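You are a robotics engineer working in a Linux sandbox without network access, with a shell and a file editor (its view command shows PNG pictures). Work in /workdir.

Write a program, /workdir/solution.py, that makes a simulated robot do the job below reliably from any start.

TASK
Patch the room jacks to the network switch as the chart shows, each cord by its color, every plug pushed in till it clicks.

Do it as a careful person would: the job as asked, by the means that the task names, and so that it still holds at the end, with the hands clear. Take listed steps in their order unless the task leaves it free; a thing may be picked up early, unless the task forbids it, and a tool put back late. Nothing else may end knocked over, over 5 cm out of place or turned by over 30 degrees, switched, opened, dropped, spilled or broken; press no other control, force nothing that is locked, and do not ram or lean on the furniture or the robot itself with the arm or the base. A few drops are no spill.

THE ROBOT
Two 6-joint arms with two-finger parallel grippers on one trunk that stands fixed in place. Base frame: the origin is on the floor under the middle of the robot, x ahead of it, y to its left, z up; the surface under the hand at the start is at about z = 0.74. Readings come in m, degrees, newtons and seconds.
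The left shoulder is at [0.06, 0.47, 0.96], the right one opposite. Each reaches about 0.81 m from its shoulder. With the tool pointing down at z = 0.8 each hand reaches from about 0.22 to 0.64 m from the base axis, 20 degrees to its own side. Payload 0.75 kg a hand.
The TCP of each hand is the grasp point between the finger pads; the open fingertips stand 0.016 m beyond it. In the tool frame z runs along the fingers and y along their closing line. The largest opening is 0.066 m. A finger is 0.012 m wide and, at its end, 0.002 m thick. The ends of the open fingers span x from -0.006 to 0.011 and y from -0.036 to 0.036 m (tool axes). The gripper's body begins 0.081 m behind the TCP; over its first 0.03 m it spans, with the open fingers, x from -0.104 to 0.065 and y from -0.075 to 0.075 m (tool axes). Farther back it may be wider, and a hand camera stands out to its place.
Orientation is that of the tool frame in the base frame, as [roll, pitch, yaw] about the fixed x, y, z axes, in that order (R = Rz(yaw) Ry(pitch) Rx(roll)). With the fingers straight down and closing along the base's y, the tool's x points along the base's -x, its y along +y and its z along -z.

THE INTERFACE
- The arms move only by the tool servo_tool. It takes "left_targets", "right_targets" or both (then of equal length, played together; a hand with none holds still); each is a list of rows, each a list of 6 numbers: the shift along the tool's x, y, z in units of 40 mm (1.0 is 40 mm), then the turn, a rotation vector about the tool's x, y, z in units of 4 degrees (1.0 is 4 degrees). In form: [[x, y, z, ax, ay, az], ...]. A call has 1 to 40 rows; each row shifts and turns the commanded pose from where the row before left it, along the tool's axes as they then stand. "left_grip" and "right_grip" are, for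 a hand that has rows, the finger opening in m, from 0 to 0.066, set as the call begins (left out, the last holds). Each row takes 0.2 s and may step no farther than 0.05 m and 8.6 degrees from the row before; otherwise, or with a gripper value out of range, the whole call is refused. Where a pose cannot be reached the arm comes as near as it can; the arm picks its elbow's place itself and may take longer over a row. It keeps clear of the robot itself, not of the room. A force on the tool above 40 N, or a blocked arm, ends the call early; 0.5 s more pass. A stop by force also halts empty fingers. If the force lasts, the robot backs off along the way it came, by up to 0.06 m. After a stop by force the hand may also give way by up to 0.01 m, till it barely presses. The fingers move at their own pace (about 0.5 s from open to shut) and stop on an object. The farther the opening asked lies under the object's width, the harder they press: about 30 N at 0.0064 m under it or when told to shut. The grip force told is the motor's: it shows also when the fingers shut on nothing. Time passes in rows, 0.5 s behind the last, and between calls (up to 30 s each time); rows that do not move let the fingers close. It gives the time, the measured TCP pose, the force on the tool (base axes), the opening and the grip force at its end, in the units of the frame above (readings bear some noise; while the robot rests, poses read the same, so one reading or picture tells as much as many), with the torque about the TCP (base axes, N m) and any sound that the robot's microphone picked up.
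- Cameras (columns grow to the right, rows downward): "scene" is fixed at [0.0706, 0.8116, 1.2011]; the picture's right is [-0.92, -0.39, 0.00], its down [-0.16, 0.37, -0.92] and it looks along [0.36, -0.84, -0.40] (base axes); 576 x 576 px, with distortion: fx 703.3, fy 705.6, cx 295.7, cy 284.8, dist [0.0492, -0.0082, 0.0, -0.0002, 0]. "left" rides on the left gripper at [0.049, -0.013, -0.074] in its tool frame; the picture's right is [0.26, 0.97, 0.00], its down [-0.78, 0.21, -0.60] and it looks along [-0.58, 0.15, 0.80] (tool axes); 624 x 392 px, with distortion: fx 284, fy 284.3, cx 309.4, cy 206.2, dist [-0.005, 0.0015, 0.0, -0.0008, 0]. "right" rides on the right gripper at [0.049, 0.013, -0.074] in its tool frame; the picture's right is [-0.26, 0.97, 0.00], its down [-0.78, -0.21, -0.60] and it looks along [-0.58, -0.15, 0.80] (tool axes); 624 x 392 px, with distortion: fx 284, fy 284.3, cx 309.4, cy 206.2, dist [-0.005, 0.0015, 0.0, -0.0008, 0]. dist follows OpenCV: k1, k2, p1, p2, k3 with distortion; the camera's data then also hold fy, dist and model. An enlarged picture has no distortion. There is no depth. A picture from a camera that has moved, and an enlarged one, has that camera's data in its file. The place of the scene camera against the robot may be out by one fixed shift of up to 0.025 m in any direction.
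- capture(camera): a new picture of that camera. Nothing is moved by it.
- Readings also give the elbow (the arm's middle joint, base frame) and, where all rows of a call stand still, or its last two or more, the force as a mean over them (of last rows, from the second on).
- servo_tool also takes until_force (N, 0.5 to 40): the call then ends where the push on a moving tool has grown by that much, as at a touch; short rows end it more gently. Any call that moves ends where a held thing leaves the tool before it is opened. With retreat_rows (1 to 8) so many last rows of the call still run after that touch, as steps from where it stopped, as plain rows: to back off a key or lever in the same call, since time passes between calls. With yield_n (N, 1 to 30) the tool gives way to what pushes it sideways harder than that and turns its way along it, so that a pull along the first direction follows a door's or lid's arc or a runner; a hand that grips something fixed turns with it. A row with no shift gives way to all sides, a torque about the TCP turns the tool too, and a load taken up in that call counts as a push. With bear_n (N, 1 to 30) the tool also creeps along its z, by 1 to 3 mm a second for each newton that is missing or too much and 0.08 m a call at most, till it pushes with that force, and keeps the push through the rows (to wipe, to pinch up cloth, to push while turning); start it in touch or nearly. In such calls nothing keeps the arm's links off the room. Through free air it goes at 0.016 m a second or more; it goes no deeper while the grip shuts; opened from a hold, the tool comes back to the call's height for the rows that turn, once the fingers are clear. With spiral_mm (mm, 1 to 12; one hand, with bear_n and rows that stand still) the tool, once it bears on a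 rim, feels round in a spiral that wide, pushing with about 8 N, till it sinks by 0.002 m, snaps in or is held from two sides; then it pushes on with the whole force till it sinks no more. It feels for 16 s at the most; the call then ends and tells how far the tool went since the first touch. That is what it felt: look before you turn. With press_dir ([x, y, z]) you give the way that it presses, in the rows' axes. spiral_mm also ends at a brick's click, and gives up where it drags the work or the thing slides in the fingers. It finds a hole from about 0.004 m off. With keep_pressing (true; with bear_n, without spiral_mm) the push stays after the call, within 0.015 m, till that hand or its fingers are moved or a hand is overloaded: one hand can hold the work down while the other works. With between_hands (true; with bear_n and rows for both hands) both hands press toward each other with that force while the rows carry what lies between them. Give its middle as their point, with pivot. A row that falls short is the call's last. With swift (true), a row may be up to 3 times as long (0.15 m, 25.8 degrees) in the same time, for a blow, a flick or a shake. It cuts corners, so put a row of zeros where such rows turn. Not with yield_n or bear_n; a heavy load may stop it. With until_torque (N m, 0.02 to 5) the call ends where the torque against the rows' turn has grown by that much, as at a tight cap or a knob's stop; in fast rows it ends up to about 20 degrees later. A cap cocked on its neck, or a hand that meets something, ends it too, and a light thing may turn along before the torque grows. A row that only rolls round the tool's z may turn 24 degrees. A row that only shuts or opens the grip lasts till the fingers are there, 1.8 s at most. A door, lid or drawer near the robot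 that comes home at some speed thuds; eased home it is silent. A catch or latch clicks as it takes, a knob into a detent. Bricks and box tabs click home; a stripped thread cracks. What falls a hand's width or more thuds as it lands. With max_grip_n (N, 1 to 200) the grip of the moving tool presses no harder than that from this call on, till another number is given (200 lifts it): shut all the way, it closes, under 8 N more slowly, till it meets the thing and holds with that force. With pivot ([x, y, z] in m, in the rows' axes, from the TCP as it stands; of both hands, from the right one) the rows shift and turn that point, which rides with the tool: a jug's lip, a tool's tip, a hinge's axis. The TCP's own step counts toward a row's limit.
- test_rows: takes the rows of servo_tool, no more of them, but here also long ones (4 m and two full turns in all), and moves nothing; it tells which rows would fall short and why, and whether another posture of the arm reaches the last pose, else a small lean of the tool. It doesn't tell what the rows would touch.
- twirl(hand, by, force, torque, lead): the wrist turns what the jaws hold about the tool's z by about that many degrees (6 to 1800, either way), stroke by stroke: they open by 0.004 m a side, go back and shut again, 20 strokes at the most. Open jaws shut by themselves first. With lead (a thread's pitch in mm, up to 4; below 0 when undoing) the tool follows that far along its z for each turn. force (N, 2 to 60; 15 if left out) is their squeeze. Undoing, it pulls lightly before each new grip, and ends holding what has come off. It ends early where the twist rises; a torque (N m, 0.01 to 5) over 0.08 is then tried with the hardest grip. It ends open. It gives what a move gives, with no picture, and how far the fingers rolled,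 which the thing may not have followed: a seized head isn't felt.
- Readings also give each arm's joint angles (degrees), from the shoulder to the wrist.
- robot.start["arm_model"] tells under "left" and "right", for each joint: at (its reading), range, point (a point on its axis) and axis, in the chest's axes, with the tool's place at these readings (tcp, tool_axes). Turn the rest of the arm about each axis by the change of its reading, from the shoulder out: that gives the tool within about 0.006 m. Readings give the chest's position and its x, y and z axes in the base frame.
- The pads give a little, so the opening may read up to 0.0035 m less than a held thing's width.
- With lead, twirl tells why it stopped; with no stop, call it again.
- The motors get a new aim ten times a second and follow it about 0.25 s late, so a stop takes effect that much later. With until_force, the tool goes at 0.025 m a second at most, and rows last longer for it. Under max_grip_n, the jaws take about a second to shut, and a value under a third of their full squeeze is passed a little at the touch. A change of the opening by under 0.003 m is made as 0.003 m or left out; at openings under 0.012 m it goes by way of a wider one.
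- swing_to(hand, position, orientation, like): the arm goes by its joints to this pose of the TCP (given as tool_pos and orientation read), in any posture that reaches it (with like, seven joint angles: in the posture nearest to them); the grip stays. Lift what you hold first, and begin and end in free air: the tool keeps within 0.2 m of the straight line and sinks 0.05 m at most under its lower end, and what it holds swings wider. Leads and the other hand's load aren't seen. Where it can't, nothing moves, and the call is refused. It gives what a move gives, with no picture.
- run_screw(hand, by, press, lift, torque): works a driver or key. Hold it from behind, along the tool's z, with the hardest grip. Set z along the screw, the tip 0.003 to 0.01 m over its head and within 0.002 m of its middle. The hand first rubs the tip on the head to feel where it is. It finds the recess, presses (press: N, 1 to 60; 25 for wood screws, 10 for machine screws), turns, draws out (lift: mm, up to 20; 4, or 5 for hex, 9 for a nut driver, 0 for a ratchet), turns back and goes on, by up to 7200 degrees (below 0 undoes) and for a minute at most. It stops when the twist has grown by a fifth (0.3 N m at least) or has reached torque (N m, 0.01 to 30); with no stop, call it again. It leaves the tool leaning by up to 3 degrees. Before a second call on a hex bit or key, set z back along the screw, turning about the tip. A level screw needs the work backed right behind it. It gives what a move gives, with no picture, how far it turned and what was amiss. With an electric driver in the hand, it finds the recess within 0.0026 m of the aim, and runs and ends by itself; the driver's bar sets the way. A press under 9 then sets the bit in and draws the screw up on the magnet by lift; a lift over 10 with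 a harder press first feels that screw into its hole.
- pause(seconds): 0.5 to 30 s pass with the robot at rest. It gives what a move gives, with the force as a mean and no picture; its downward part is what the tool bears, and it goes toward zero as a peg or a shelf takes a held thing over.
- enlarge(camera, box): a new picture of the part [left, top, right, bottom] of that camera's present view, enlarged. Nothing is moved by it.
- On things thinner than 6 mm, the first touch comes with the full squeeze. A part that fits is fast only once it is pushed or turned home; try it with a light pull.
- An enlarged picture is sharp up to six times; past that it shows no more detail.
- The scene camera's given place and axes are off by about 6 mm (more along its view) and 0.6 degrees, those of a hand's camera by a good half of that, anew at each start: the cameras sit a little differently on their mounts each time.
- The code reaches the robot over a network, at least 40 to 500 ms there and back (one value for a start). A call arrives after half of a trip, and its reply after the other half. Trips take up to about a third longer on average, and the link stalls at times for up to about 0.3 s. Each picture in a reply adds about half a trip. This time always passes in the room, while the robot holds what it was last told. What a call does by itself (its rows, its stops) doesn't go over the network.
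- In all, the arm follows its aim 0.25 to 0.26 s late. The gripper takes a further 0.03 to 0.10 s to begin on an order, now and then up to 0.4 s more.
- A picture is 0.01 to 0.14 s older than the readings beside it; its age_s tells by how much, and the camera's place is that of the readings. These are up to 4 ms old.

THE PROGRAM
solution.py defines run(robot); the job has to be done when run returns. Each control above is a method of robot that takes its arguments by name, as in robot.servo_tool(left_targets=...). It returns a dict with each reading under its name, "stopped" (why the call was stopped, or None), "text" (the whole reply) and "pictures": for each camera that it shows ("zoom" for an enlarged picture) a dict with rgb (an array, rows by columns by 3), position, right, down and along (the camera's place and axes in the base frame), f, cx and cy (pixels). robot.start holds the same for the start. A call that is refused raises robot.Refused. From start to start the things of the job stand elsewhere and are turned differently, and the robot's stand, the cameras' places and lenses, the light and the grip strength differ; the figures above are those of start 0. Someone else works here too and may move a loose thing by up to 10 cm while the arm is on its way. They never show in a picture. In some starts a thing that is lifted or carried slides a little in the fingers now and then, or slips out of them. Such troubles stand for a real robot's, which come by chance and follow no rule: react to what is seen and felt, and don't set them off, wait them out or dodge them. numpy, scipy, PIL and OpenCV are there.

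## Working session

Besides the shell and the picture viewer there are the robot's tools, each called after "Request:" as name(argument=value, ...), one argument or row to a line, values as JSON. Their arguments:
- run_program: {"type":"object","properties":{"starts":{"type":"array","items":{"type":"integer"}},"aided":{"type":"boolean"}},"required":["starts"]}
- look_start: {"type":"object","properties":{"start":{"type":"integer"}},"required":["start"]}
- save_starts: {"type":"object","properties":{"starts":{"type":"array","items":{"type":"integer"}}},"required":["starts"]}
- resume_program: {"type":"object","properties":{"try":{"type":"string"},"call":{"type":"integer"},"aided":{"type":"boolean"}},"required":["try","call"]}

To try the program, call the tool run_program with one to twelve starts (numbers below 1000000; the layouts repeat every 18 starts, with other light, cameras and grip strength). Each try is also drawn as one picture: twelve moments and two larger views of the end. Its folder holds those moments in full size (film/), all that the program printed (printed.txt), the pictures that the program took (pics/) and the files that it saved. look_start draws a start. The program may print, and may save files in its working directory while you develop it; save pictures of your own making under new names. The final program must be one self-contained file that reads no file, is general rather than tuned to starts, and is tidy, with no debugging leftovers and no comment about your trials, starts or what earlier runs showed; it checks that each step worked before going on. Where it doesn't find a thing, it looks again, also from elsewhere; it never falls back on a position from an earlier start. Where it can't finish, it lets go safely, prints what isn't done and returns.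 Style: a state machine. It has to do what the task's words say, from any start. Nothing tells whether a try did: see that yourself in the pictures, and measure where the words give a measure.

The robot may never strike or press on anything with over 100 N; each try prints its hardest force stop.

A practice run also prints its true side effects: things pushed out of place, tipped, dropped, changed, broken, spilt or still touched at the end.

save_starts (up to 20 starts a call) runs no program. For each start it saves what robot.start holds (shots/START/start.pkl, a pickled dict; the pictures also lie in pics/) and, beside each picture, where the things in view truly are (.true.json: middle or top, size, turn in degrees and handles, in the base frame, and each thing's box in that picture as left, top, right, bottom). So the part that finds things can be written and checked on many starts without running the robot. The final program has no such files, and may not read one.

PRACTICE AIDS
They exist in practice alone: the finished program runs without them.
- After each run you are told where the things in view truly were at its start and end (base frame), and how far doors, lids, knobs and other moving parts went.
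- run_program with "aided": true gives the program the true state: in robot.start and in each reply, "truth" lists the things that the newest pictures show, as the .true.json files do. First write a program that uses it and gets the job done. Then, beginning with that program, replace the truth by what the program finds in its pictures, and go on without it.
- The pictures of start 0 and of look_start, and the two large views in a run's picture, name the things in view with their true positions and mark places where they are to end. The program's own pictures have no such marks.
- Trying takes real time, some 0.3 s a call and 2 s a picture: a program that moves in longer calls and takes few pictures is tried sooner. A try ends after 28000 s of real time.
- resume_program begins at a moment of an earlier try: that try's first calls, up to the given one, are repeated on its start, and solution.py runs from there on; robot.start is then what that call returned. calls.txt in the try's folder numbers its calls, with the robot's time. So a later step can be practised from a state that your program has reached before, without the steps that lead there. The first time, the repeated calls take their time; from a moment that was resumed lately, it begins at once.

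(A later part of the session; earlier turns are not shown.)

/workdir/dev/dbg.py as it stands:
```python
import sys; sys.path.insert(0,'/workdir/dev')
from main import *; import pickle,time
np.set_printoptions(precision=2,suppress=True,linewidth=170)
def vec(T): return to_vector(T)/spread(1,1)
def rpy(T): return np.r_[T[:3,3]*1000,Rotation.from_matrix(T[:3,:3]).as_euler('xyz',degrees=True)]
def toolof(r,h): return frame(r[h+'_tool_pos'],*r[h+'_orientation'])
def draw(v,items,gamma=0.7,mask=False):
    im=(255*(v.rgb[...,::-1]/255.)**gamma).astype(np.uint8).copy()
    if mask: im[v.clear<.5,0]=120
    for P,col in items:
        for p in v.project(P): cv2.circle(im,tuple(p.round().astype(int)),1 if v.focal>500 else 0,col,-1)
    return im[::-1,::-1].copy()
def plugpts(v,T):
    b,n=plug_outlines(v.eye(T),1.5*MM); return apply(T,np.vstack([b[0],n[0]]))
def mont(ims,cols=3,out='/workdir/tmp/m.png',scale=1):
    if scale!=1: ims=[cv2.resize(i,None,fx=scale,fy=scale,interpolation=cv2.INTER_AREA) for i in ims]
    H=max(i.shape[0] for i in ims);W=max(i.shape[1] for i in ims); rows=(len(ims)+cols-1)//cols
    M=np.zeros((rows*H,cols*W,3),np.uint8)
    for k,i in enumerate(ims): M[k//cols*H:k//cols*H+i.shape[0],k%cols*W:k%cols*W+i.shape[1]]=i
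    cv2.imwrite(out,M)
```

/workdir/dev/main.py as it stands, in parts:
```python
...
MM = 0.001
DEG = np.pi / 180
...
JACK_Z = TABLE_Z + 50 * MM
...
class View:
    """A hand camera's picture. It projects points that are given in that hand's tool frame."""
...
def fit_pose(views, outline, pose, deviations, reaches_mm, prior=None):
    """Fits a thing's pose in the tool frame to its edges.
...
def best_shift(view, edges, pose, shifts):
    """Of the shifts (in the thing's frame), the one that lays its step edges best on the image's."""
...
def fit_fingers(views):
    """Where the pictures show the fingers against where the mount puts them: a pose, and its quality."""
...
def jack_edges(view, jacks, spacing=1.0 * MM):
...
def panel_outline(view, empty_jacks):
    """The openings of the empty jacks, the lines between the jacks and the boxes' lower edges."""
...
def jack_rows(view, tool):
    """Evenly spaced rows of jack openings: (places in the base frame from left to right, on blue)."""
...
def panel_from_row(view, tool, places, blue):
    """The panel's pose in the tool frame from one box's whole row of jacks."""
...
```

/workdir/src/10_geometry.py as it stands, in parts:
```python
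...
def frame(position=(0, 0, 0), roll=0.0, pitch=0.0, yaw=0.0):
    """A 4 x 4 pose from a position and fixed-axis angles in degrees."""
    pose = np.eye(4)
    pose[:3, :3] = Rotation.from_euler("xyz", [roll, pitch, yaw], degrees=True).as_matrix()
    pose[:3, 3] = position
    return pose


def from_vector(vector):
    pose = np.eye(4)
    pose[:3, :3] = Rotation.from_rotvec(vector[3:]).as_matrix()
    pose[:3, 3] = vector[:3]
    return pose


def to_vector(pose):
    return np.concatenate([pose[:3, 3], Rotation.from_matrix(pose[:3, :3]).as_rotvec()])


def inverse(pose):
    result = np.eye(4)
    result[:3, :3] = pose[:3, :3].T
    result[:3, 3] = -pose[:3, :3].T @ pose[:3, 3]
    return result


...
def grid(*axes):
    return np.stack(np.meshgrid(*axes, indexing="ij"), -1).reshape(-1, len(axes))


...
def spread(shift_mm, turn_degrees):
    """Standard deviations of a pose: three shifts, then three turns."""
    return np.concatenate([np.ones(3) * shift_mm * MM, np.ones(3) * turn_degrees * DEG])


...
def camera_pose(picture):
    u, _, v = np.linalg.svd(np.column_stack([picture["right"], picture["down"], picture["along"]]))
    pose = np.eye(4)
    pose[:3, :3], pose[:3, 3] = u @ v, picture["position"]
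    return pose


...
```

Request:
run_program(
  starts=[2,12,16],
  aided=true,
)

```text
start 2: the program ran to its end; ended at 89 s after 92 calls; force stops 0; side effects: none; picture: runs/006_start2/film.png
truly, at the start (base frame, m): blue patch cord middle [0.3, -0.211, 0.743]; blue plug middle [0.259, -0.093, 0.746], turned 8.0 degrees; blue plug middle [0.307, -0.087, 0.746], turned 8.0 degrees; red patch cord middle [0.408, 0.169, 0.743]; red plug middle [0.397, 0.045, 0.746], turned -174.0 degrees; red plug middle [0.444, 0.05, 0.746], turned -174.0 degrees; green patch cord middle [0.426, -0.221, 0.743]; green plug middle [0.363, -0.113, 0.746], turned 19.0 degrees; green plug middle [0.408, -0.097, 0.746], turned 19.0 degrees; yellow patch cord middle [0.282, 0.215, 0.743]; yellow plug middle [0.254, 0.093, 0.746], turned 178.0 degrees; yellow plug middle [0.302, 0.091, 0.746], turned 178.0 degrees; beige star tile middle [0.37, -0.385, 0.745], turned -89.0 degrees; black and red corner tile middle [0.46, -0.385, 0.745], turned -88.0 degrees; black border strip middle [0.285, -0.415, 0.747], turned -90.0 degrees; plain red tile middle [0.55, -0.385, 0.745], turned -2.0 degrees
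truly, at the end (base frame, m): blue patch cord middle [0.3, -0.211, 0.743]; blue plug middle [0.259, -0.093, 0.746], turned 8.0 degrees; blue plug middle [0.307, -0.087, 0.746], turned 8.0 degrees; red patch cord middle [0.408, 0.169, 0.743]; red plug middle [0.397, 0.045, 0.746], turned -174.0 degrees; red plug middle [0.444, 0.05, 0.746], turned -174.0 degrees; green patch cord middle [0.426, -0.221, 0.743]; green plug middle [0.363, -0.113, 0.746], turned 19.0 degrees; green plug middle [0.408, -0.097, 0.746], turned 19.0 degrees; yellow patch cord middle [0.282, 0.215, 0.743]; yellow plug middle [0.254, 0.093, 0.746], turned 178.0 degrees; yellow plug middle [0.302, 0.091, 0.746], turned 178.0 degrees; chrome sleeve middle [0.31, 0.43, 0.763], turned -90.0 degrees; worn brown cartridge middle [0.328, 0.51, 0.783], turned -90.0 degrees; red scrap tray middle [0.44, 0.46, 0.754], turned -90.0 degrees; beige star tile middle [0.37, -0.385, 0.745], turned -89.0 degrees
=[2.05, 1.79, 5.36] w=0.0659 g=0.0 q=[58.0, 15.6, 0.0, 99.9, -10.1, 58.9, 63.0] stop=None []
go t=53.8 right p=[ 0.3443 -0.1212  0.8683] d=[2.55  2.675 8.3  ] dR=[ 0.3 -0.5 -0.2] F=[2.42, 2.48, 5.21] w=0.0659 g=0.1 q=[58.4, 20.1, 0.0, 103.5, -23.6, 47.6, 73.3] stop=None []
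go t=56.1 right p=[ 0.3649 -0.1232  0.8284] d=[3.15  0.675 8.4  ] dR=[ 0.6 -0.4 -0.1] F=[2.22, 3.22, 4.92] w=0.0659 g=0.0 q=[59.5, 25.3, 0.0, 107.8, -43.9, 38.5, 92.8] stop=None []
go t=58.3 right p=[ 0.3635 -0.0762  0.8242] d=[ 1.75  -2.325  4.2  ] dR=[ 0.2 -0.2 -0.1] F=[-5.77, -12.98, 2.26] w=0.0659 g=0.0 q=[62.7, 31.7, 0.0, 96.9, -40.0, 43.9, 90.3] stop=None []
go t=61.0 right p=[ 0.3606 -0.1728  0.8132] d=[-1.15   1.075 -6.8  ] dR=[-0.9  0.5  0.1] F=[6.15, 11.44, -5.74] w=0.0659 g=0.0 q=[56.0, 22.0, 0.0, 117.7, -48.9, 33.3, 95.7] stop=None []
go t=63.8 right p=[ 0.3423 -0.1836  0.8249] d=[ 0.55   0.275 -5.1  ] dR=[-0.7  0.1  0.1] F=[6.06, 10.34, -6.64] w=0.0659 g=0.2 q=[52.1, 13.9, 0.0, 128.7, -51.8, 17.2, 74.2] stop=None []
go t=66.7 right p=[ 0.3417 -0.223   0.8482] d=[-0.05   0.875 -1.8  ] dR=[-0.2  0.3 -0.1] F=[8.14, 8.55, -6.52] w=0.0659 g=0.0 q=[38.7, 6.1, 0.0, 131.7, 15.1, 18.6, -24.7] stop=None []
go t=69.9 right p=[ 0.3432 -0.1756  0.8824] d=[ 1.45  -1.725  2.4  ] dR=[ 0.2 -0.6  0.3] F=[-8.79, -9.83, -1.1] w=0.0659 g=0.1 q=[46.2, 17.1, 0.0, 102.3, -0.3, 60.1, 26.1] stop=None []
go t=73.1 right p=[ 0.3415 -0.0751  0.8831] d=[-0.25  -1.225  3.1  ] dR=[ 0.2 -0.4  0.4] F=[-9.52, -14.34, -1.34] w=0.0659 g=0.2 q=[54.6, 30.3, 0.0, 80.3, -0.1, 68.9, 74.2] stop=None []
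go t=76.3 right p=[ 0.3428 -0.0246  0.8509] d=[ 1.05  -0.725  0.9  ] dR=[-0.1 -0.2 -0.1] F=[-9.13, -21.89, -0.08] w=0.0659 g=0.1 q=[65.9, 50.1, 0.0, 54.3, -22.6, 87.3, 119.4] stop=None []
go t=79.2 right p=[ 0.3423 -0.0669  0.8189] d=[  0.55   -3.025 -11.1  ] dR=[-1.3  0.4 -0.4] F=[6.87, 16.62, -5.23] w=0.0659 g=0.1 q=[66.7, 39.5, 0.0, 83.2, -33.8, 64.2, 108.6] stop=None []
go t=82.0 right p=[ 0.2626 -0.1243  0.8341] d=[ 0.85  -0.425 -5.9  ] dR=[-0.9 -0.2 -0.4] F=[2.52, 12.03, -6.3] w=0.0659 g=0.0 q=[78.0, 21.4, 0.0, 118.8, -57.8, 48.5, 121.4] stop=None []
go t=85.8 right p=[ 0.3414 -0.1249  0.9517] d=[-0.35  -1.025  1.7  ] dR=[ 0.4 -0.5  0.1] F=[-12.2, -12.06, -3.68] w=0.0659 g=0.0 q=[46.1, 25.7, 0.0, 75.8, 10.7, 88.6, 44.7] stop=None []
go t=88.3 right p=[ 0.2928 -0.1254  0.9219] d=[ 1.05  -1.525 -8.1  ] dR=[-0.9  0.6  0.1] F=[9.33, 13.09, -0.18] w=0.0659 g=0.0 q=[56.0, 16.1, 0.0, 95.4, 0.0, 69.6, 55.8] stop=None []

start 12: the program ran to its end; ended at 75 s after 80 calls; force stops 0; side effects: none; picture: runs/006_start12/film.png
truly, at the start (base frame, m): blue patch cord middle [0.259, -0.094, 0.743]; blue plug middle [0.223, 0.025, 0.746], turned 6.0 degrees; blue plug middle [0.271, 0.03, 0.746], turned 6.0 degrees; red patch cord middle [0.383, 0.366, 0.743]; red plug middle [0.346, 0.249, 0.746], turned 170.0 degrees; red plug middle [0.393, 0.24, 0.746], turned 170.0 degrees; green patch cord middle [0.357, 0.018, 0.743]; green plug middle [0.346, 0.142, 0.746], turned -6.0 degrees; green plug middle [0.393, 0.137, 0.746], turned -6.0 degrees; yellow patch cord middle [0.293, 0.325, 0.743]; yellow plug middle [0.243, 0.21, 0.746], turned 167.0 degrees; yellow plug middle [0.29, 0.2, 0.746], turned 167.0 degrees; chrome sleeve middle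 [0.26, 0.58, 0.763], turned -90.0 degrees; red scrap tray middle [0.39, 0.61, 0.754], turned -90.0 degrees; beige star tile middle [0.32, -0.235, 0.745], turned -89.0 degrees; worn brown cartridge middle [0.278, 0.66, 0.783], turned -90.0 degrees
truly, at the end (base frame, m): blue patch cord middle [0.259, -0.094, 0.743]; blue plug middle [0.223, 0.025, 0.746], turned 6.0 degrees; blue plug middle [0.271, 0.03, 0.746], turned 6.0 degrees; red patch cord middle [0.383, 0.366, 0.743]; red plug middle [0.346, 0.249, 0.746], turned 170.0 degrees; red plug middle [0.393, 0.24, 0.746], turned 170.0 degrees; green patch cord middle [0.357, 0.018, 0.743]; green plug middle [0.346, 0.142, 0.746], turned -6.0 degrees; green plug middle [0.393, 0.137, 0.746], turned -6.0 degrees; yellow patch cord middle [0.293, 0.325, 0.743]; yellow plug middle [0.243, 0.21, 0.746], turned 167.0 degrees; yellow plug middle [0.29, 0.2, 0.746], turned 167.0 degrees; chrome sleeve middle [0.26, 0.58, 0.763], turned -90.0 degrees; beige star tile middle [0.32, -0.235, 0.745], turned -89.0 degrees; red scrap tray middle [0.39, 0.61, 0.754], turned -90.0 degrees; black border strip middle [0.235, -0.265, 0.747], turned -90.0 degrees
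75] d=[-2.925  1.375 -2.5  ] dR=[ 0.8 -0.1 -0.2] F=[-10.7, 6.94, -2.73] w=0.0659 g=0.1 q=[34.5, 5.5, 0.0, 106.5, 7.8, 81.0, 32.3] stop=None []
go t=42.0 left p=[0.2622 0.2637 0.9216] d=[-0.925 -0.425 -8.4  ] dR=[1.5 1.  0.3] F=[10.05, -9.23, -0.36] w=0.0659 g=0.1 q=[45.8, -5.4, 0.0, 123.8, -0.3, 63.3, 46.3] stop=None []
go t=44.0 left p=[0.2954 0.3485 0.9888] d=[ -4.6  -1.5 -11.2] dR=[1.1 1.5 0.2] F=[0.7, -0.9, -8.9] w=0.0659 g=0.1 q=[27.5, -14.7, 0.0, 119.6, -0.3, 77.1, 27.7] stop=None []
go t=48.2 right p=[0.2654 0.0438 0.9356] d=[ 2.275 -0.325  5.6  ] dR=[ 0.5 -0.3  0.2] F=[-8.78, -23.19, -5.04] w=0.0659 g=0.0 q=[68.2, 44.1, 0.0, 45.7, 0.0, 89.7, 68.0] stop=None []
go t=50.3 right p=[0.2851 0.0452 0.9028] d=[1.975 1.075 2.8  ] dR=[ 0.2 -0.1 -0.1] F=[4.55, 11.08, 4.54] w=0.0659 g=0.0 q=[69.7, 43.8, 0.0, 53.0, -9.5, 79.6, 71.1] stop=None []
go t=52.5 right p=[0.3165 0.0467 0.8699] d=[3.375 2.575 9.9  ] dR=[ 0.8 -0.  -0.1] F=[2.6, 5.15, 5.19] w=0.0659 g=0.0 q=[69.9, 45.5, 0.0, 58.1, -19.7, 69.7, 75.9] stop=None []
go t=54.6 right p=[0.3357 0.0469 0.8304] d=[ 2.575  2.775 10.4  ] dR=[ 1.  -0.1 -0.2] F=[1.93, 4.77, 4.68] w=0.0659 g=0.1 q=[71.1, 48.7, 0.0, 62.9, -32.4, 61.4, 85.7] stop=None []
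go t=56.9 right p=[0.3354 0.095  0.8261] d=[2.275 0.875 6.1  ] dR=[ 0.5 -0.1 -0.2] F=[-7.83, -27.44, 1.01] w=0.0659 g=0.0 q=[72.7, 62.6, 0.0, 36.3, -29.8, 73.3, 79.7] stop=None []
go t=59.5 right p=[ 0.3326 -0.0074  0.8071] d=[ -0.525  -1.525 -12.9  ] dR=[-1.1  0.7  0.1] F=[5.77, 17.78, -5.33] w=0.0659 g=0.1 q=[69.4, 42.0, 0.0, 80.6, -35.5, 53.0, 89.8] stop=None []
go t=62.2 right p=[ 0.3134 -0.0163  0.8211] d=[ 0.275 -0.425 -8.9  ] dR=[-0.9  0.3 -0.2] F=[4.7, 15.48, -5.49] w=0.0659 g=0.2 q=[68.5, 32.3, 0.0, 96.0, -36.3, 35.6, 70.3] stop=None []
go t=65.0 right p=[ 0.312  -0.0556  0.8429] d=[-1.125  0.275 -7.1  ] dR=[-0.8  0.2 -0.2] F=[6.69, 13.71, -3.92] w=0.0659 g=0.1 q=[60.6, 22.8, 0.0, 106.0, -10.1, 27.8, 18.6] stop=None []
go t=68.2 right p=[ 0.313  -0.0054  0.8848] d=[-0.125  0.475  4.8  ] dR=[ 0.6 -0.3  0.6] F=[-10.38, -17.4, -1.77] w=0.0659 g=0.0 q=[61.4, 39.0, 0.0, 64.8, 0.1, 75.5, 40.8] stop=None []
go t=71.6 right p=[0.235  0.0431 0.8467] d=[ 1.875 -1.025  6.7  ] dR=[ 0.5 -0.   0. ] F=[-1.29, -18.07, 1.89] w=0.0659 g=0.1 q=[84.8, 43.0, 0.0, 74.7, -44.6, 65.5, 105.3] stop=None []
go t=74.9 right p=[0.2631 0.0452 0.9348] d=[-0.025  1.075  4.8  ] dR=[ 0.5 -0.3  0.2] F=[-9.67, -24.09, -5.03] w=0.0659 g=0.0 q=[68.5, 44.2, 0.0, 45.6, -0.1, 89.7, 68.3] stop=None []

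start 16: the program ran to its end; ended at 81 s after 92 calls; force stops 0; side effects: none; picture: runs/006_start16/film.png
truly, at the start (base frame, m): blue patch cord middle [0.253, -0.286, 0.743]; blue plug middle [0.266, -0.163, 0.746], turned -17.0 degrees; blue plug middle [0.312, -0.177, 0.746], turned -17.0 degrees; red patch cord middle [0.393, 0.199, 0.743]; red plug middle [0.387, 0.074, 0.746], turned -172.0 degrees; red plug middle [0.434, 0.081, 0.746], turned -172.0 degrees; green patch cord middle [0.392, -0.165, 0.743]; green plug middle [0.328, -0.057, 0.746], turned 20.0 degrees; green plug middle [0.373, -0.041, 0.746], turned 20.0 degrees; yellow patch cord middle [0.281, 0.196, 0.743]; yellow plug middle [0.254, 0.075, 0.746], turned 178.0 degrees; yellow plug middle [0.302, 0.073, 0.746], turned 178.0 degrees; chrome sleeve middle [0.31, 0.38, 0.763], turned -90.0 degrees; beige star tile middle [0.37, -0.435, 0.745], turned -89.0 degrees; black and red corner tile middle [0.46, -0.435, 0.745], turned -88.0 degrees; black border strip middle [0.285, -0.465, 0.747], turned -90.0 degrees
truly, at the end (base frame, m): blue patch cord middle [0.253, -0.286, 0.743]; blue plug middle [0.266, -0.163, 0.746], turned -17.0 degrees; blue plug middle [0.312, -0.177, 0.746], turned -17.0 degrees; red patch cord middle [0.393, 0.199, 0.743]; red plug middle [0.387, 0.074, 0.746], turned -172.0 degrees; red plug middle [0.434, 0.081, 0.746], turned -172.0 degrees; green patch cord middle [0.392, -0.165, 0.743]; green plug middle [0.328, -0.057, 0.746], turned 20.0 degrees; green plug middle [0.373, -0.041, 0.746], turned 20.0 degrees; yellow patch cord middle [0.281, 0.196, 0.743]; yellow plug middle [0.254, 0.075, 0.746], turned 178.0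 degrees; yellow plug middle [0.302, 0.073, 0.746], turned 178.0 degrees; chrome sleeve middle [0.31, 0.38, 0.763], turned -90.0 degrees; worn brown cartridge middle [0.328, 0.46, 0.783], turned -90.0 degrees; red scrap tray middle [0.44, 0.41, 0.754], turned -90.0 degrees; lever handle middle [0.272, 0.61, 0.755], turned 180.0 degrees
89, 2.32, 6.23] w=0.0659 g=0.1 q=[58.9, 14.5, 0.0, 101.6, -10.1, 58.5, 63.6] stop=None []
go t=48.9 right p=[ 0.3357 -0.1255  0.8673] d=[3.7   1.375 7.3  ] dR=[ 0.3 -0.7 -0.1] F=[1.83, 2.51, 5.99] w=0.0659 g=0.0 q=[59.2, 18.9, 0.0, 105.7, -24.4, 46.9, 74.8] stop=None []
go t=50.9 right p=[ 0.3572 -0.1256  0.8283] d=[5.2   1.275 8.3  ] dR=[ 0.6 -0.4 -0.1] F=[1.7, 2.89, 5.54] w=0.0659 g=0.0 q=[60.3, 24.5, 0.0, 109.3, -44.5, 38.5, 94.3] stop=None []
go t=52.9 right p=[ 0.3549 -0.0791  0.8233] d=[ 2.9   -2.225  3.3  ] dR=[ 0.2 -0.2  0. ] F=[-6.1, -14.08, 2.63] w=0.0659 g=0.1 q=[63.5, 30.9, 0.0, 98.7, -40.6, 43.6, 91.9] stop=None []
go t=55.3 right p=[ 0.3525 -0.1792  0.8117] d=[ 0.5   -2.325 -8.3  ] dR=[-1.2  0.3  0. ] F=[6.65, 12.51, -7.18] w=0.0659 g=0.1 q=[56.7, 21.1, 0.0, 119.9, -50.6, 33.2, 98.1] stop=None []
go t=57.9 right p=[ 0.333  -0.1874  0.8232] d=[ 1.    -0.525 -6.8  ] dR=[-1.2  0.4 -0.2] F=[6.99, 11.43, -7.88] w=0.0659 g=0.1 q=[53.0, 13.2, 0.0, 130.1, -52.7, 17.6, 76.1] stop=None []
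go t=60.5 right p=[ 0.3328 -0.2258  0.8455] d=[ 0.8    1.075 -4.5  ] dR=[-0.3  0.3  0.2] F=[9.24, 9.35, -7.61] w=0.0659 g=0.0 q=[39.4, 5.3, 0.0, 133.6, 15.0, 17.5, -24.2] stop=None []
go t=63.5 right p=[ 0.3336 -0.1801  0.8838] d=[ 1.6   -3.225  3.8  ] dR=[ 0.4 -0.6  0.3] F=[-9.62, -10.58, -0.97] w=0.0659 g=0.1 q=[46.7, 15.3, 0.0, 104.7, -0.1, 59.4, 26.5] stop=None []
go t=66.5 right p=[ 0.3346 -0.0782  0.8827] d=[ 2.6   -1.325  2.7  ] dR=[ 0.2 -0.4  0.1] F=[-10.09, -15.19, -1.23] w=0.0659 g=0.0 q=[55.0, 29.1, 0.0, 82.6, -0.1, 67.9, 74.9] stop=None []
go t=69.5 right p=[ 0.3345 -0.0291  0.8526] d=[ 2.5   -2.225  2.6  ] dR=[-0.1 -0.3 -0.1] F=[-9.17, -22.03, 0.07] w=0.0659 g=0.1 q=[66.6, 48.1, 0.0, 58.0, -22.6, 86.1, 120.6] stop=None []
go t=72.0 right p=[ 0.3329 -0.0711  0.8156] d=[  0.9    -4.225 -14.4  ] dR=[-1.6  0.3 -0.5] F=[7.76, 17.98, -6.05] w=0.0659 g=0.1 q=[67.7, 38.9, 0.0, 85.2, -34.2, 63.8, 110.3] stop=None []
go t=74.6 right p=[ 0.2555 -0.1284  0.8326] d=[ 3.5   -1.525 -7.4  ] dR=[-1.4 -0.3 -0.6] F=[2.52, 13.71, -7.16] w=0.0659 g=0.0 q=[79.1, 21.2, 0.0, 119.8, -57.7, 49.1, 122.5] stop=None []
go t=78.2 right p=[ 0.3314 -0.1279  0.9529] d=[-0.6   -1.025  2.9  ] dR=[ 0.1 -0.5  0.3] F=[-12.44, -12.77, -3.66] w=0.0659 g=0.0 q=[46.8, 24.0, 0.0, 78.3, 10.6, 87.8, 45.1] stop=None []
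go t=80.4 right p=[ 0.2828 -0.1275  0.9219] d=[ 0.8   -0.625 -8.1  ] dR=[-1.2  0.7  0.1] F=[10.12, 14.18, -0.27] w=0.0659 g=0.1 q=[57.0, 15.1, 0.0, 97.0, 0.0, 69.4, 56.8] stop=None []
```

```bash
ls /workdir/runs
```

```text
002_start1
003_start0
004_start0
005_start0
006_start12
006_start16
006_start2
```

```bash
cd /workdir; cat > tmp/t9.py <<'EOF'
import sys; sys.path.insert(0,'dev')
from dbg import *
ALL={}
for s,run in ((0,'004_start0'),(2,'006_start2'),(12,'006_start12'),(16,'006_start16')):
    st=pickle.load(open(f'shots/{s}/start.pkl','rb')); NOM={};MO={}
    for h in ('left','right'):
        p=st['pictures'][h]; M=inverse(toolof(st,h))@camera_pose(p); NOM[h]=M
        E,sh=fit_fingers([View(p,M,st[h+'_grip_width'],(0.02,0.08))]); MO[h]=inverse(E)@M
    L=[l for l in pickle.load(open(f'runs/{run}/log.pkl','rb')) if l['kind']!='move']
    D=[]; seen={'left':[],'right':[]}
    for rep in range(2):
      for i in range(0,len(L)):
        l=L[i]; h=l['h']
        if l['kind']!='pic' or any(d['i']==i for d in D): continue
        ls=[l]+([L[i+1]] if L[i+1]['kind']=='zoom' else [])
        vs=[View(k['pic'],MO[h],l['r'][h+'_grip_width'],(0.02,0.08)) for k in ls]; T=camera_pose(l['pic'])@inverse(NOM[h])
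        C=[panel_from_row(v,T,*r) for v in vs[::-1] for r in jack_rows(v,T) if len(r[0])==(5 if r[1] else 6)][:1]
        for Tp,W in sorted(seen[h],key=lambda a:np.linalg.norm(to_vector(inverse(a[0])@T)*[3,3,3,1,1,1]))[:2]:
            C.append(best_shift(vs[0],jack_edges(vs[0],range(11),2*MM),inverse(T)@W,grid([-6,0,6],np.arange(-12,12.1,.75),np.arange(-14,14.1,.75))*MM))
        for P in C:
            P,sh,n=fit_pose(vs,lambda v,p:panel_outline(v,range(11)),P,spread(15,4),(2,1.2,.6,.3))
            if sh>0.8 and n>200:
                seen[h].append((T,T@P)); D.append(dict(i=i,h=h,q=np.array(l['r'][h+'_joint angles'])[[0,1,3,4,5,6]],T=T,P=P,n=n,F=l['r'].get(h+'_mean force'),M=l['r'].get(h+'_torque'))); break
    print(s,len(D),sum(l['kind']=='pic' for l in L)); ALL[s]=D
pickle.dump(ALL,open('tmp/D.pkl','wb'))
EOF
python3 tmp/t9.py
cat > tmp/t10.py <<'EOF'
import sys; sys.path.insert(0,'dev')
from dbg import *; from kin import Kin
from scipy.optimize import least_squares
ALL=pickle.load(open('tmp/D.pkl','rb'))
def tw(k,q):
    p,R,ax,pt=k.fk(q); J=np.vstack([np.cross(ax,p-pt).T,ax.T])
    m=[(pt[2]*.5+pt[1]*.5,.8,1),(pt[3],.7,2),(pt[4],.3,3),(p-0.11*R[:,2],.7,5)]
    g=np.array([sum(ax[j]@np.cross(c-pt[j],[0,0,-9.8*w]) for c,w,jj in m if jj>=j) for j in range(6)])
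    return J,g
for s,D in ALL.items():
    st=pickle.load(open(f'shots/{s}/start.pkl','rb')); K={h:Kin(st,h) for h in ('left','right')}
    for d in D: d['J'],d['g']=tw(K[d['h']],d['q']); d['tau']=d['J'].T@np.r_[d['F'],d['M']]
    for name in ('joint','joint+tool','joint+tool+grav','joint+tool+grav+fric'):
        def res(x):
            W=frame((x[0],x[1],JACK_Z),yaw=x[2]); out=[]
            for d in D:
                e=x[3:27] if d['h']=='left' else x[27:51]
                dq=e[:6]+e[12:18]*d['g']*('grav' in name)+e[18:24]*np.tanh(d['tau']/[3,3,2,.3,.3,.1])*('fric' in name)
                v=d['J']@dq*DEG; Tt=d['T'].copy(); Tt[:3,3]+=v[:3]; Tt[:3,:3]=Rotation.from_rotvec(v[3:]).as_matrix()@Tt[:3,:3]
                Tt=Tt@from_vector(e[6:12]*spread(1,1)*('tool' in name)); To=W@inverse(d['P'])
                out.append(np.r_[(To[:3,3]-Tt[:3,3])*1000,Rotation.from_matrix(To[:3,:3]@Tt[:3,:3].T).as_rotvec()/DEG*3])
            return np.r_[np.ravel(out),x[3:]/np.tile([2]*6+[4,4,4,2,2,2]+[.5,.3,.3,2,2,2]+[.5]*6,2)]
        W0=rpy(D[0]['T']@D[0]['P']); r=least_squares(res,np.r_[W0[:2]/1000,W0[5],np.zeros(48)])
        f=r.fun[:6*len(D)].reshape(-1,6); print(s,name,r.x[:3]*[1000,1000,1],np.sqrt((f**2).mean(0))/[1,1,1,3,3,3])
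        if name in('joint','joint+tool+grav+fric'): print(r.x[3:].reshape(2,-1)[:,:6 if name=='joint' else 24].round(1))
EOF
python3 tmp/t10.py
```

```text
0 15 15
2 29 30
12 26 26
16 25 30
0 joint [458.52 127.81   0.84] [2.72 0.86 2.65 0.33 1.34 0.35]
[[-0.2 -0.7  1.   0.6  0.8 -2.8]
 [ 1.3 -0.3 -0.2 -0.4 -0.8 -2.7]]
0 joint+tool [465.73 134.04   1.34] [1.54 1.32 2.72 0.36 1.17 0.32]
0 joint+tool+grav [466.09 136.74   1.38] [1.25 1.1  2.28 0.31 1.15 0.34]
0 joint+tool+grav+fric [463.74 135.59   1.11] [1.22 0.89 2.09 0.31 1.14 0.35]
[[-1.4 -0.2  0.8  0.3  0.7 -1.8  0.2  0.2 -2.   0.3  0.3  1.5 -0.  -0.   0.1  0.6 -0.7  0.  -0.1  0.1  0.1  0.1 -0.1  0. ]
 [ 1.   0.7  1.7 -1.5 -0.8 -1.5 -1.7  5.5 -4.2 -0.5  1.9 -0.9  0.   0.  -0.9  0.2 -5.5  0.   0.8 -0.5  0.4  0.1 -0.5  0.2]]
2 joint [453.25  14.14  -1.4 ] [3.98 2.34 3.58 0.61 1.33 0.58]
[[ 2.1  0.4 -0.4 -2.1  0.3  0.6]
 [-0.2 -2.   1.6  1.6  2.5  0.4]]
2 joint+tool [460.54  22.31  -0.29] [2.59 0.97 3.11 0.38 0.86 0.53]
2 joint+tool+grav [462.1   21.05  -0.24] [2.37 1.17 2.89 0.45 0.87 0.55]
2 joint+tool+grav+fric [463.01  21.78  -0.22] [2.23 1.14 2.82 0.44 0.87 0.51]
[[ 0.7  2.  -0.9 -2.   0.5  0.4  1.3 -0.  -3.4  0.2 -0.2 -0.  -0.  -0.1 -0.  -1.1 -0.7 -0.   0.1 -0.   0.1 -0.  -0.3 -0. ]
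 [ 0.  -1.   2.3 -0.4  2.4  0.8 -7.5 -1.3 -4.5 -0.3  2.7 -0.2  0.   0.1 -0.7  0.4  0.9 -0.  -0.4 -0.2  0.1  0.   0.1 -0.4]]Traceback (most recent call last):
  File "/workdir/tmp/t10.py", line 12, in <module>
    for d in D: d['J'],d['g']=tw(K[d['h']],d['q']); d['tau']=d['J'].T@np.r_[d['F'],d['M']]
                                                             ~~~~~~~~^~~~~~~~~~~~~~~~~~~~~
ValueError: matmul: Input operand 1 has a mismatch in its core dimension 0, with gufunc signature (n?,k),(k,m?)->(n?,m?) (size 4 is different from 6)
```

```bash
cd /workdir; cat > tmp/t11.py <<'EOF'
import sys; sys.path.insert(0,'dev')
from dbg import *; from kin import Kin; from reach import ik
ims=[]
for s,run in ((0,'004_start0'),(2,'006_start2'),(12,'006_start12'),(16,'006_start16')):
    st=pickle.load(open(f'shots/{s}/start.pkl','rb')); K={h:Kin(st,h) for h in ('left','right')}
    L=[l for l in pickle.load(open(f'runs/{run}/log.pkl','rb')) if l['kind']=='move']
    for h in ('left','right'):
        rows=[]; prev=None
        for l in L:
            if l['h']!=h: continue
            r=l['r']; T=toolof(r,h); q=ik(h,T[:3,3],T[:3,:3]); qc=ik(h,*l['cmd']); p,R,ax,pt=K[h].fk(q); J=np.vstack([np.cross(ax,p-pt).T,ax.T])
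            tau=J.T@np.r_[r.get(h+'_mean force',r[h+'_contact_force']),r[h+'_torque']]
            if prev is not None: rows.append(np.r_[q-prev,qc-q,tau])
            prev=q
        A=np.array(rows)
        if s==2 and h=='left': print(A.round(2))
        o=[]
        for j in range(6):
            m=abs(A[:,j])>1.5; c=np.linalg.lstsq(np.c_[np.sign(A[m,j]),np.ones(m.sum())],A[m,6+j],rcond=None)[0]; e=A[m,6+j]-c[0]*np.sign(A[m,j])-c[1]
            k=np.polyfit(A[:,6+j]*DEG,A[:,12+j],1); e2=A[:,12+j]-np.polyval(k,A[:,6+j]*DEG)
            o.append(f'b{c[0]:.2f} o{c[1]:+.2f} e{e.std():.2f} k{-k[0]:.0f} e{e2.std():.2f}')
        print(s,h[0],' | '.join(o))
EOF
python3 tmp/t11.py
```

```text
0 l b0.25 o-0.03 e0.12 k153 e0.59 | b0.92 o-0.43 e0.16 k10 e1.24 | b0.60 o-0.02 e0.23 k303 e1.42 | b0.15 o+0.26 e0.30 k-17 e0.32 | b0.12 o+0.05 e0.20 k-145 e1.87 | b0.18 o-0.18 e0.21 k4 e0.03
0 r b0.11 o+0.06 e0.06 k106 e0.10 | b0.86 o-0.24 e0.18 k22 e1.70 | b0.51 o-0.16 e0.40 k208 e2.36 | b0.25 o-0.08 e0.14 k-26 e0.06 | b0.51 o+0.24 e0.22 k-84 e1.67 | b0.40 o+0.07 e0.13 k-2 e0.03
[[  1.6    0.78   5.74  -9.78 -11.42   5.92   0.22   0.61  -0.    -0.16   0.05   0.28  -0.33  -2.02  -1.67  -0.16  -0.07   0.06]
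 [  0.32   3.91   3.86 -13.03 -11.17   9.52   0.32   0.79   0.09  -0.18  -0.01   0.49  -0.04  -2.18  -1.44  -0.17  -0.12   0.06]
 [  1.43   5.6    3.43 -18.9   -7.85  18.23   0.25   0.52   0.23  -0.1   -0.45   0.11  -0.27  -2.27  -1.73  -0.39   0.03   0.05]
 [  2.86   6.45 -11.84   3.65   5.73  -2.81   0.29   0.65  -0.47   0.17  -0.15  -0.04  -1.48   0.42   3.73   0.33   2.18  -0.07]
 [ -5.79 -10.89  23.29  -8.48 -11.17   6.04  -0.39  -0.91  -0.24   0.11  -0.46  -0.39   1.33   1.11  -3.13  -0.25  -1.88   0.06]
 [  9.49  17.31 -37.56  13.39  31.43  12.25   0.16   0.59  -0.64   0.55   0.29  -0.26  -1.52   0.55   3.82   0.32   2.63  -0.05]
 [ -0.69  16.42 -37.57  10.53  27.26  10.11  -0.16   0.08   0.42   0.39  -0.17   0.08  -1.6    2.07   4.91   0.15   4.6    0.01]
 [-10.66 -20.57  33.02  22.34 -21.93 -40.72  -0.22  -2.26   0.96   0.23  -0.5   -0.29   0.2   -0.51  -5.07  -0.    -3.73  -0.02]
 [ -7.39 -15.3   25.05   0.15 -10.25 -47.23  -0.24  -1.42   0.51   0.08  -0.39  -0.47   0.09   0.25  -4.06   0.15  -2.64   0.07]
 [ -6.52 -13.09  31.74  10.12 -43.46 -45.51  -0.1   -1.13   0.4   -0.45  -0.33   0.28   0.38   1.05  -2.86   0.04  -1.33  -0.08]
 [ 11.84   5.74  -3.52 -56.99   0.12  87.7    0.33   0.65  -0.09  -0.74   0.15   0.78  -1.02  -0.37   2.76   0.25   1.18   0.06]
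 [ 24.17   7.71 -10.87  -8.84  30.77  46.71   0.21   0.79  -0.38   0.5   -0.17   0.1   -1.4    0.1    3.2    0.54   1.56  -0.1 ]
 [-30.27   7.19 -45.32  66.53  41.3  -70.8   -0.17   0.68  -0.19   0.39  -0.02   0.04   0.71   1.2    4.41  -0.27   2.84   0.01]
 [  9.8   -9.32  20.57 -10.93 -19.46  10.84  -0.03  -1.49   0.41   0.18  -0.34  -0.18  -0.27   0.08  -4.3   -0.05  -2.94  -0.03]
 [-30.8  -36.1   29.33   0.32   5.38 -31.08  -0.87  -0.43   0.39  -0.14  -0.01  -0.74   0.45  -0.16  -3.37   0.25  -2.39  -0.  ]]
2 l b0.26 o-0.07 e0.20 k91 e0.71 | b0.93 o-0.34 e0.40 k16 e1.21 | b0.27 o+0.04 e0.33 k323 e2.61 | b0.14 o+0.08 e0.34 k-8 e0.25 | b0.13 o-0.17 e0.18 k-332 e1.97 | b0.16 o-0.05 e0.34 k-1 e0.05
2 r b0.10 o-0.03 e0.13 k135 e0.89 | b0.85 o-0.27 e0.29 k22 e1.38 | b0.42 o+0.02 e0.25 k372 e2.46 | b0.01 o+0.13 e0.29 k-10 e0.29 | b0.28 o-0.05 e0.31 k-179 e1.98 | b0.17 o-0.04 e0.31 k-1 e0.07
12 l b0.49 o+0.20 e1.30 k1 e0.67 | b0.92 o-0.43 e0.49 k15 e1.05 | b0.51 o-0.05 e0.25 k76 e3.02 | b8.01 o-7.31 e29.26 k0 e0.29 | b0.09 o+0.03 e0.51 k1 e1.60 | b14.00 o+13.46 e46.00 k-0 e0.06
12 r b0.15 o+0.06 e0.11 k202 e1.26 | b0.98 o-0.36 e0.26 k-6 e2.29 | b0.19 o+0.34 e0.50 k317 e3.57 | b0.20 o-0.03 e0.28 k-26 e0.34 | b0.13 o-0.13 e0.27 k-292 e2.79 | b0.27 o+0.11 e0.32 k-0 e0.03
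16 l b0.20 o+0.05 e0.07 k150 e0.73 | b1.04 o-0.24 e0.28 k10 e1.20 | b0.40 o+0.05 e0.23 k400 e2.26 | b0.07 o+0.03 e0.26 k-21 e0.27 | b0.24 o-0.11 e0.23 k-128 e2.48 | b0.23 o+0.11 e0.18 k2 e0.04
16 r b0.12 o+0.09 e0.15 k77 e0.95 | b1.04 o-0.46 e0.24 k20 e1.50 | b0.47 o+0.08 e0.21 k411 e2.33 | b-0.01 o+0.10 e0.30 k-6 e0.34 | b0.27 o-0.12 e0.22 k-227 e2.14 | b0.01 o+0.17 e0.36 k4 e0.06
```

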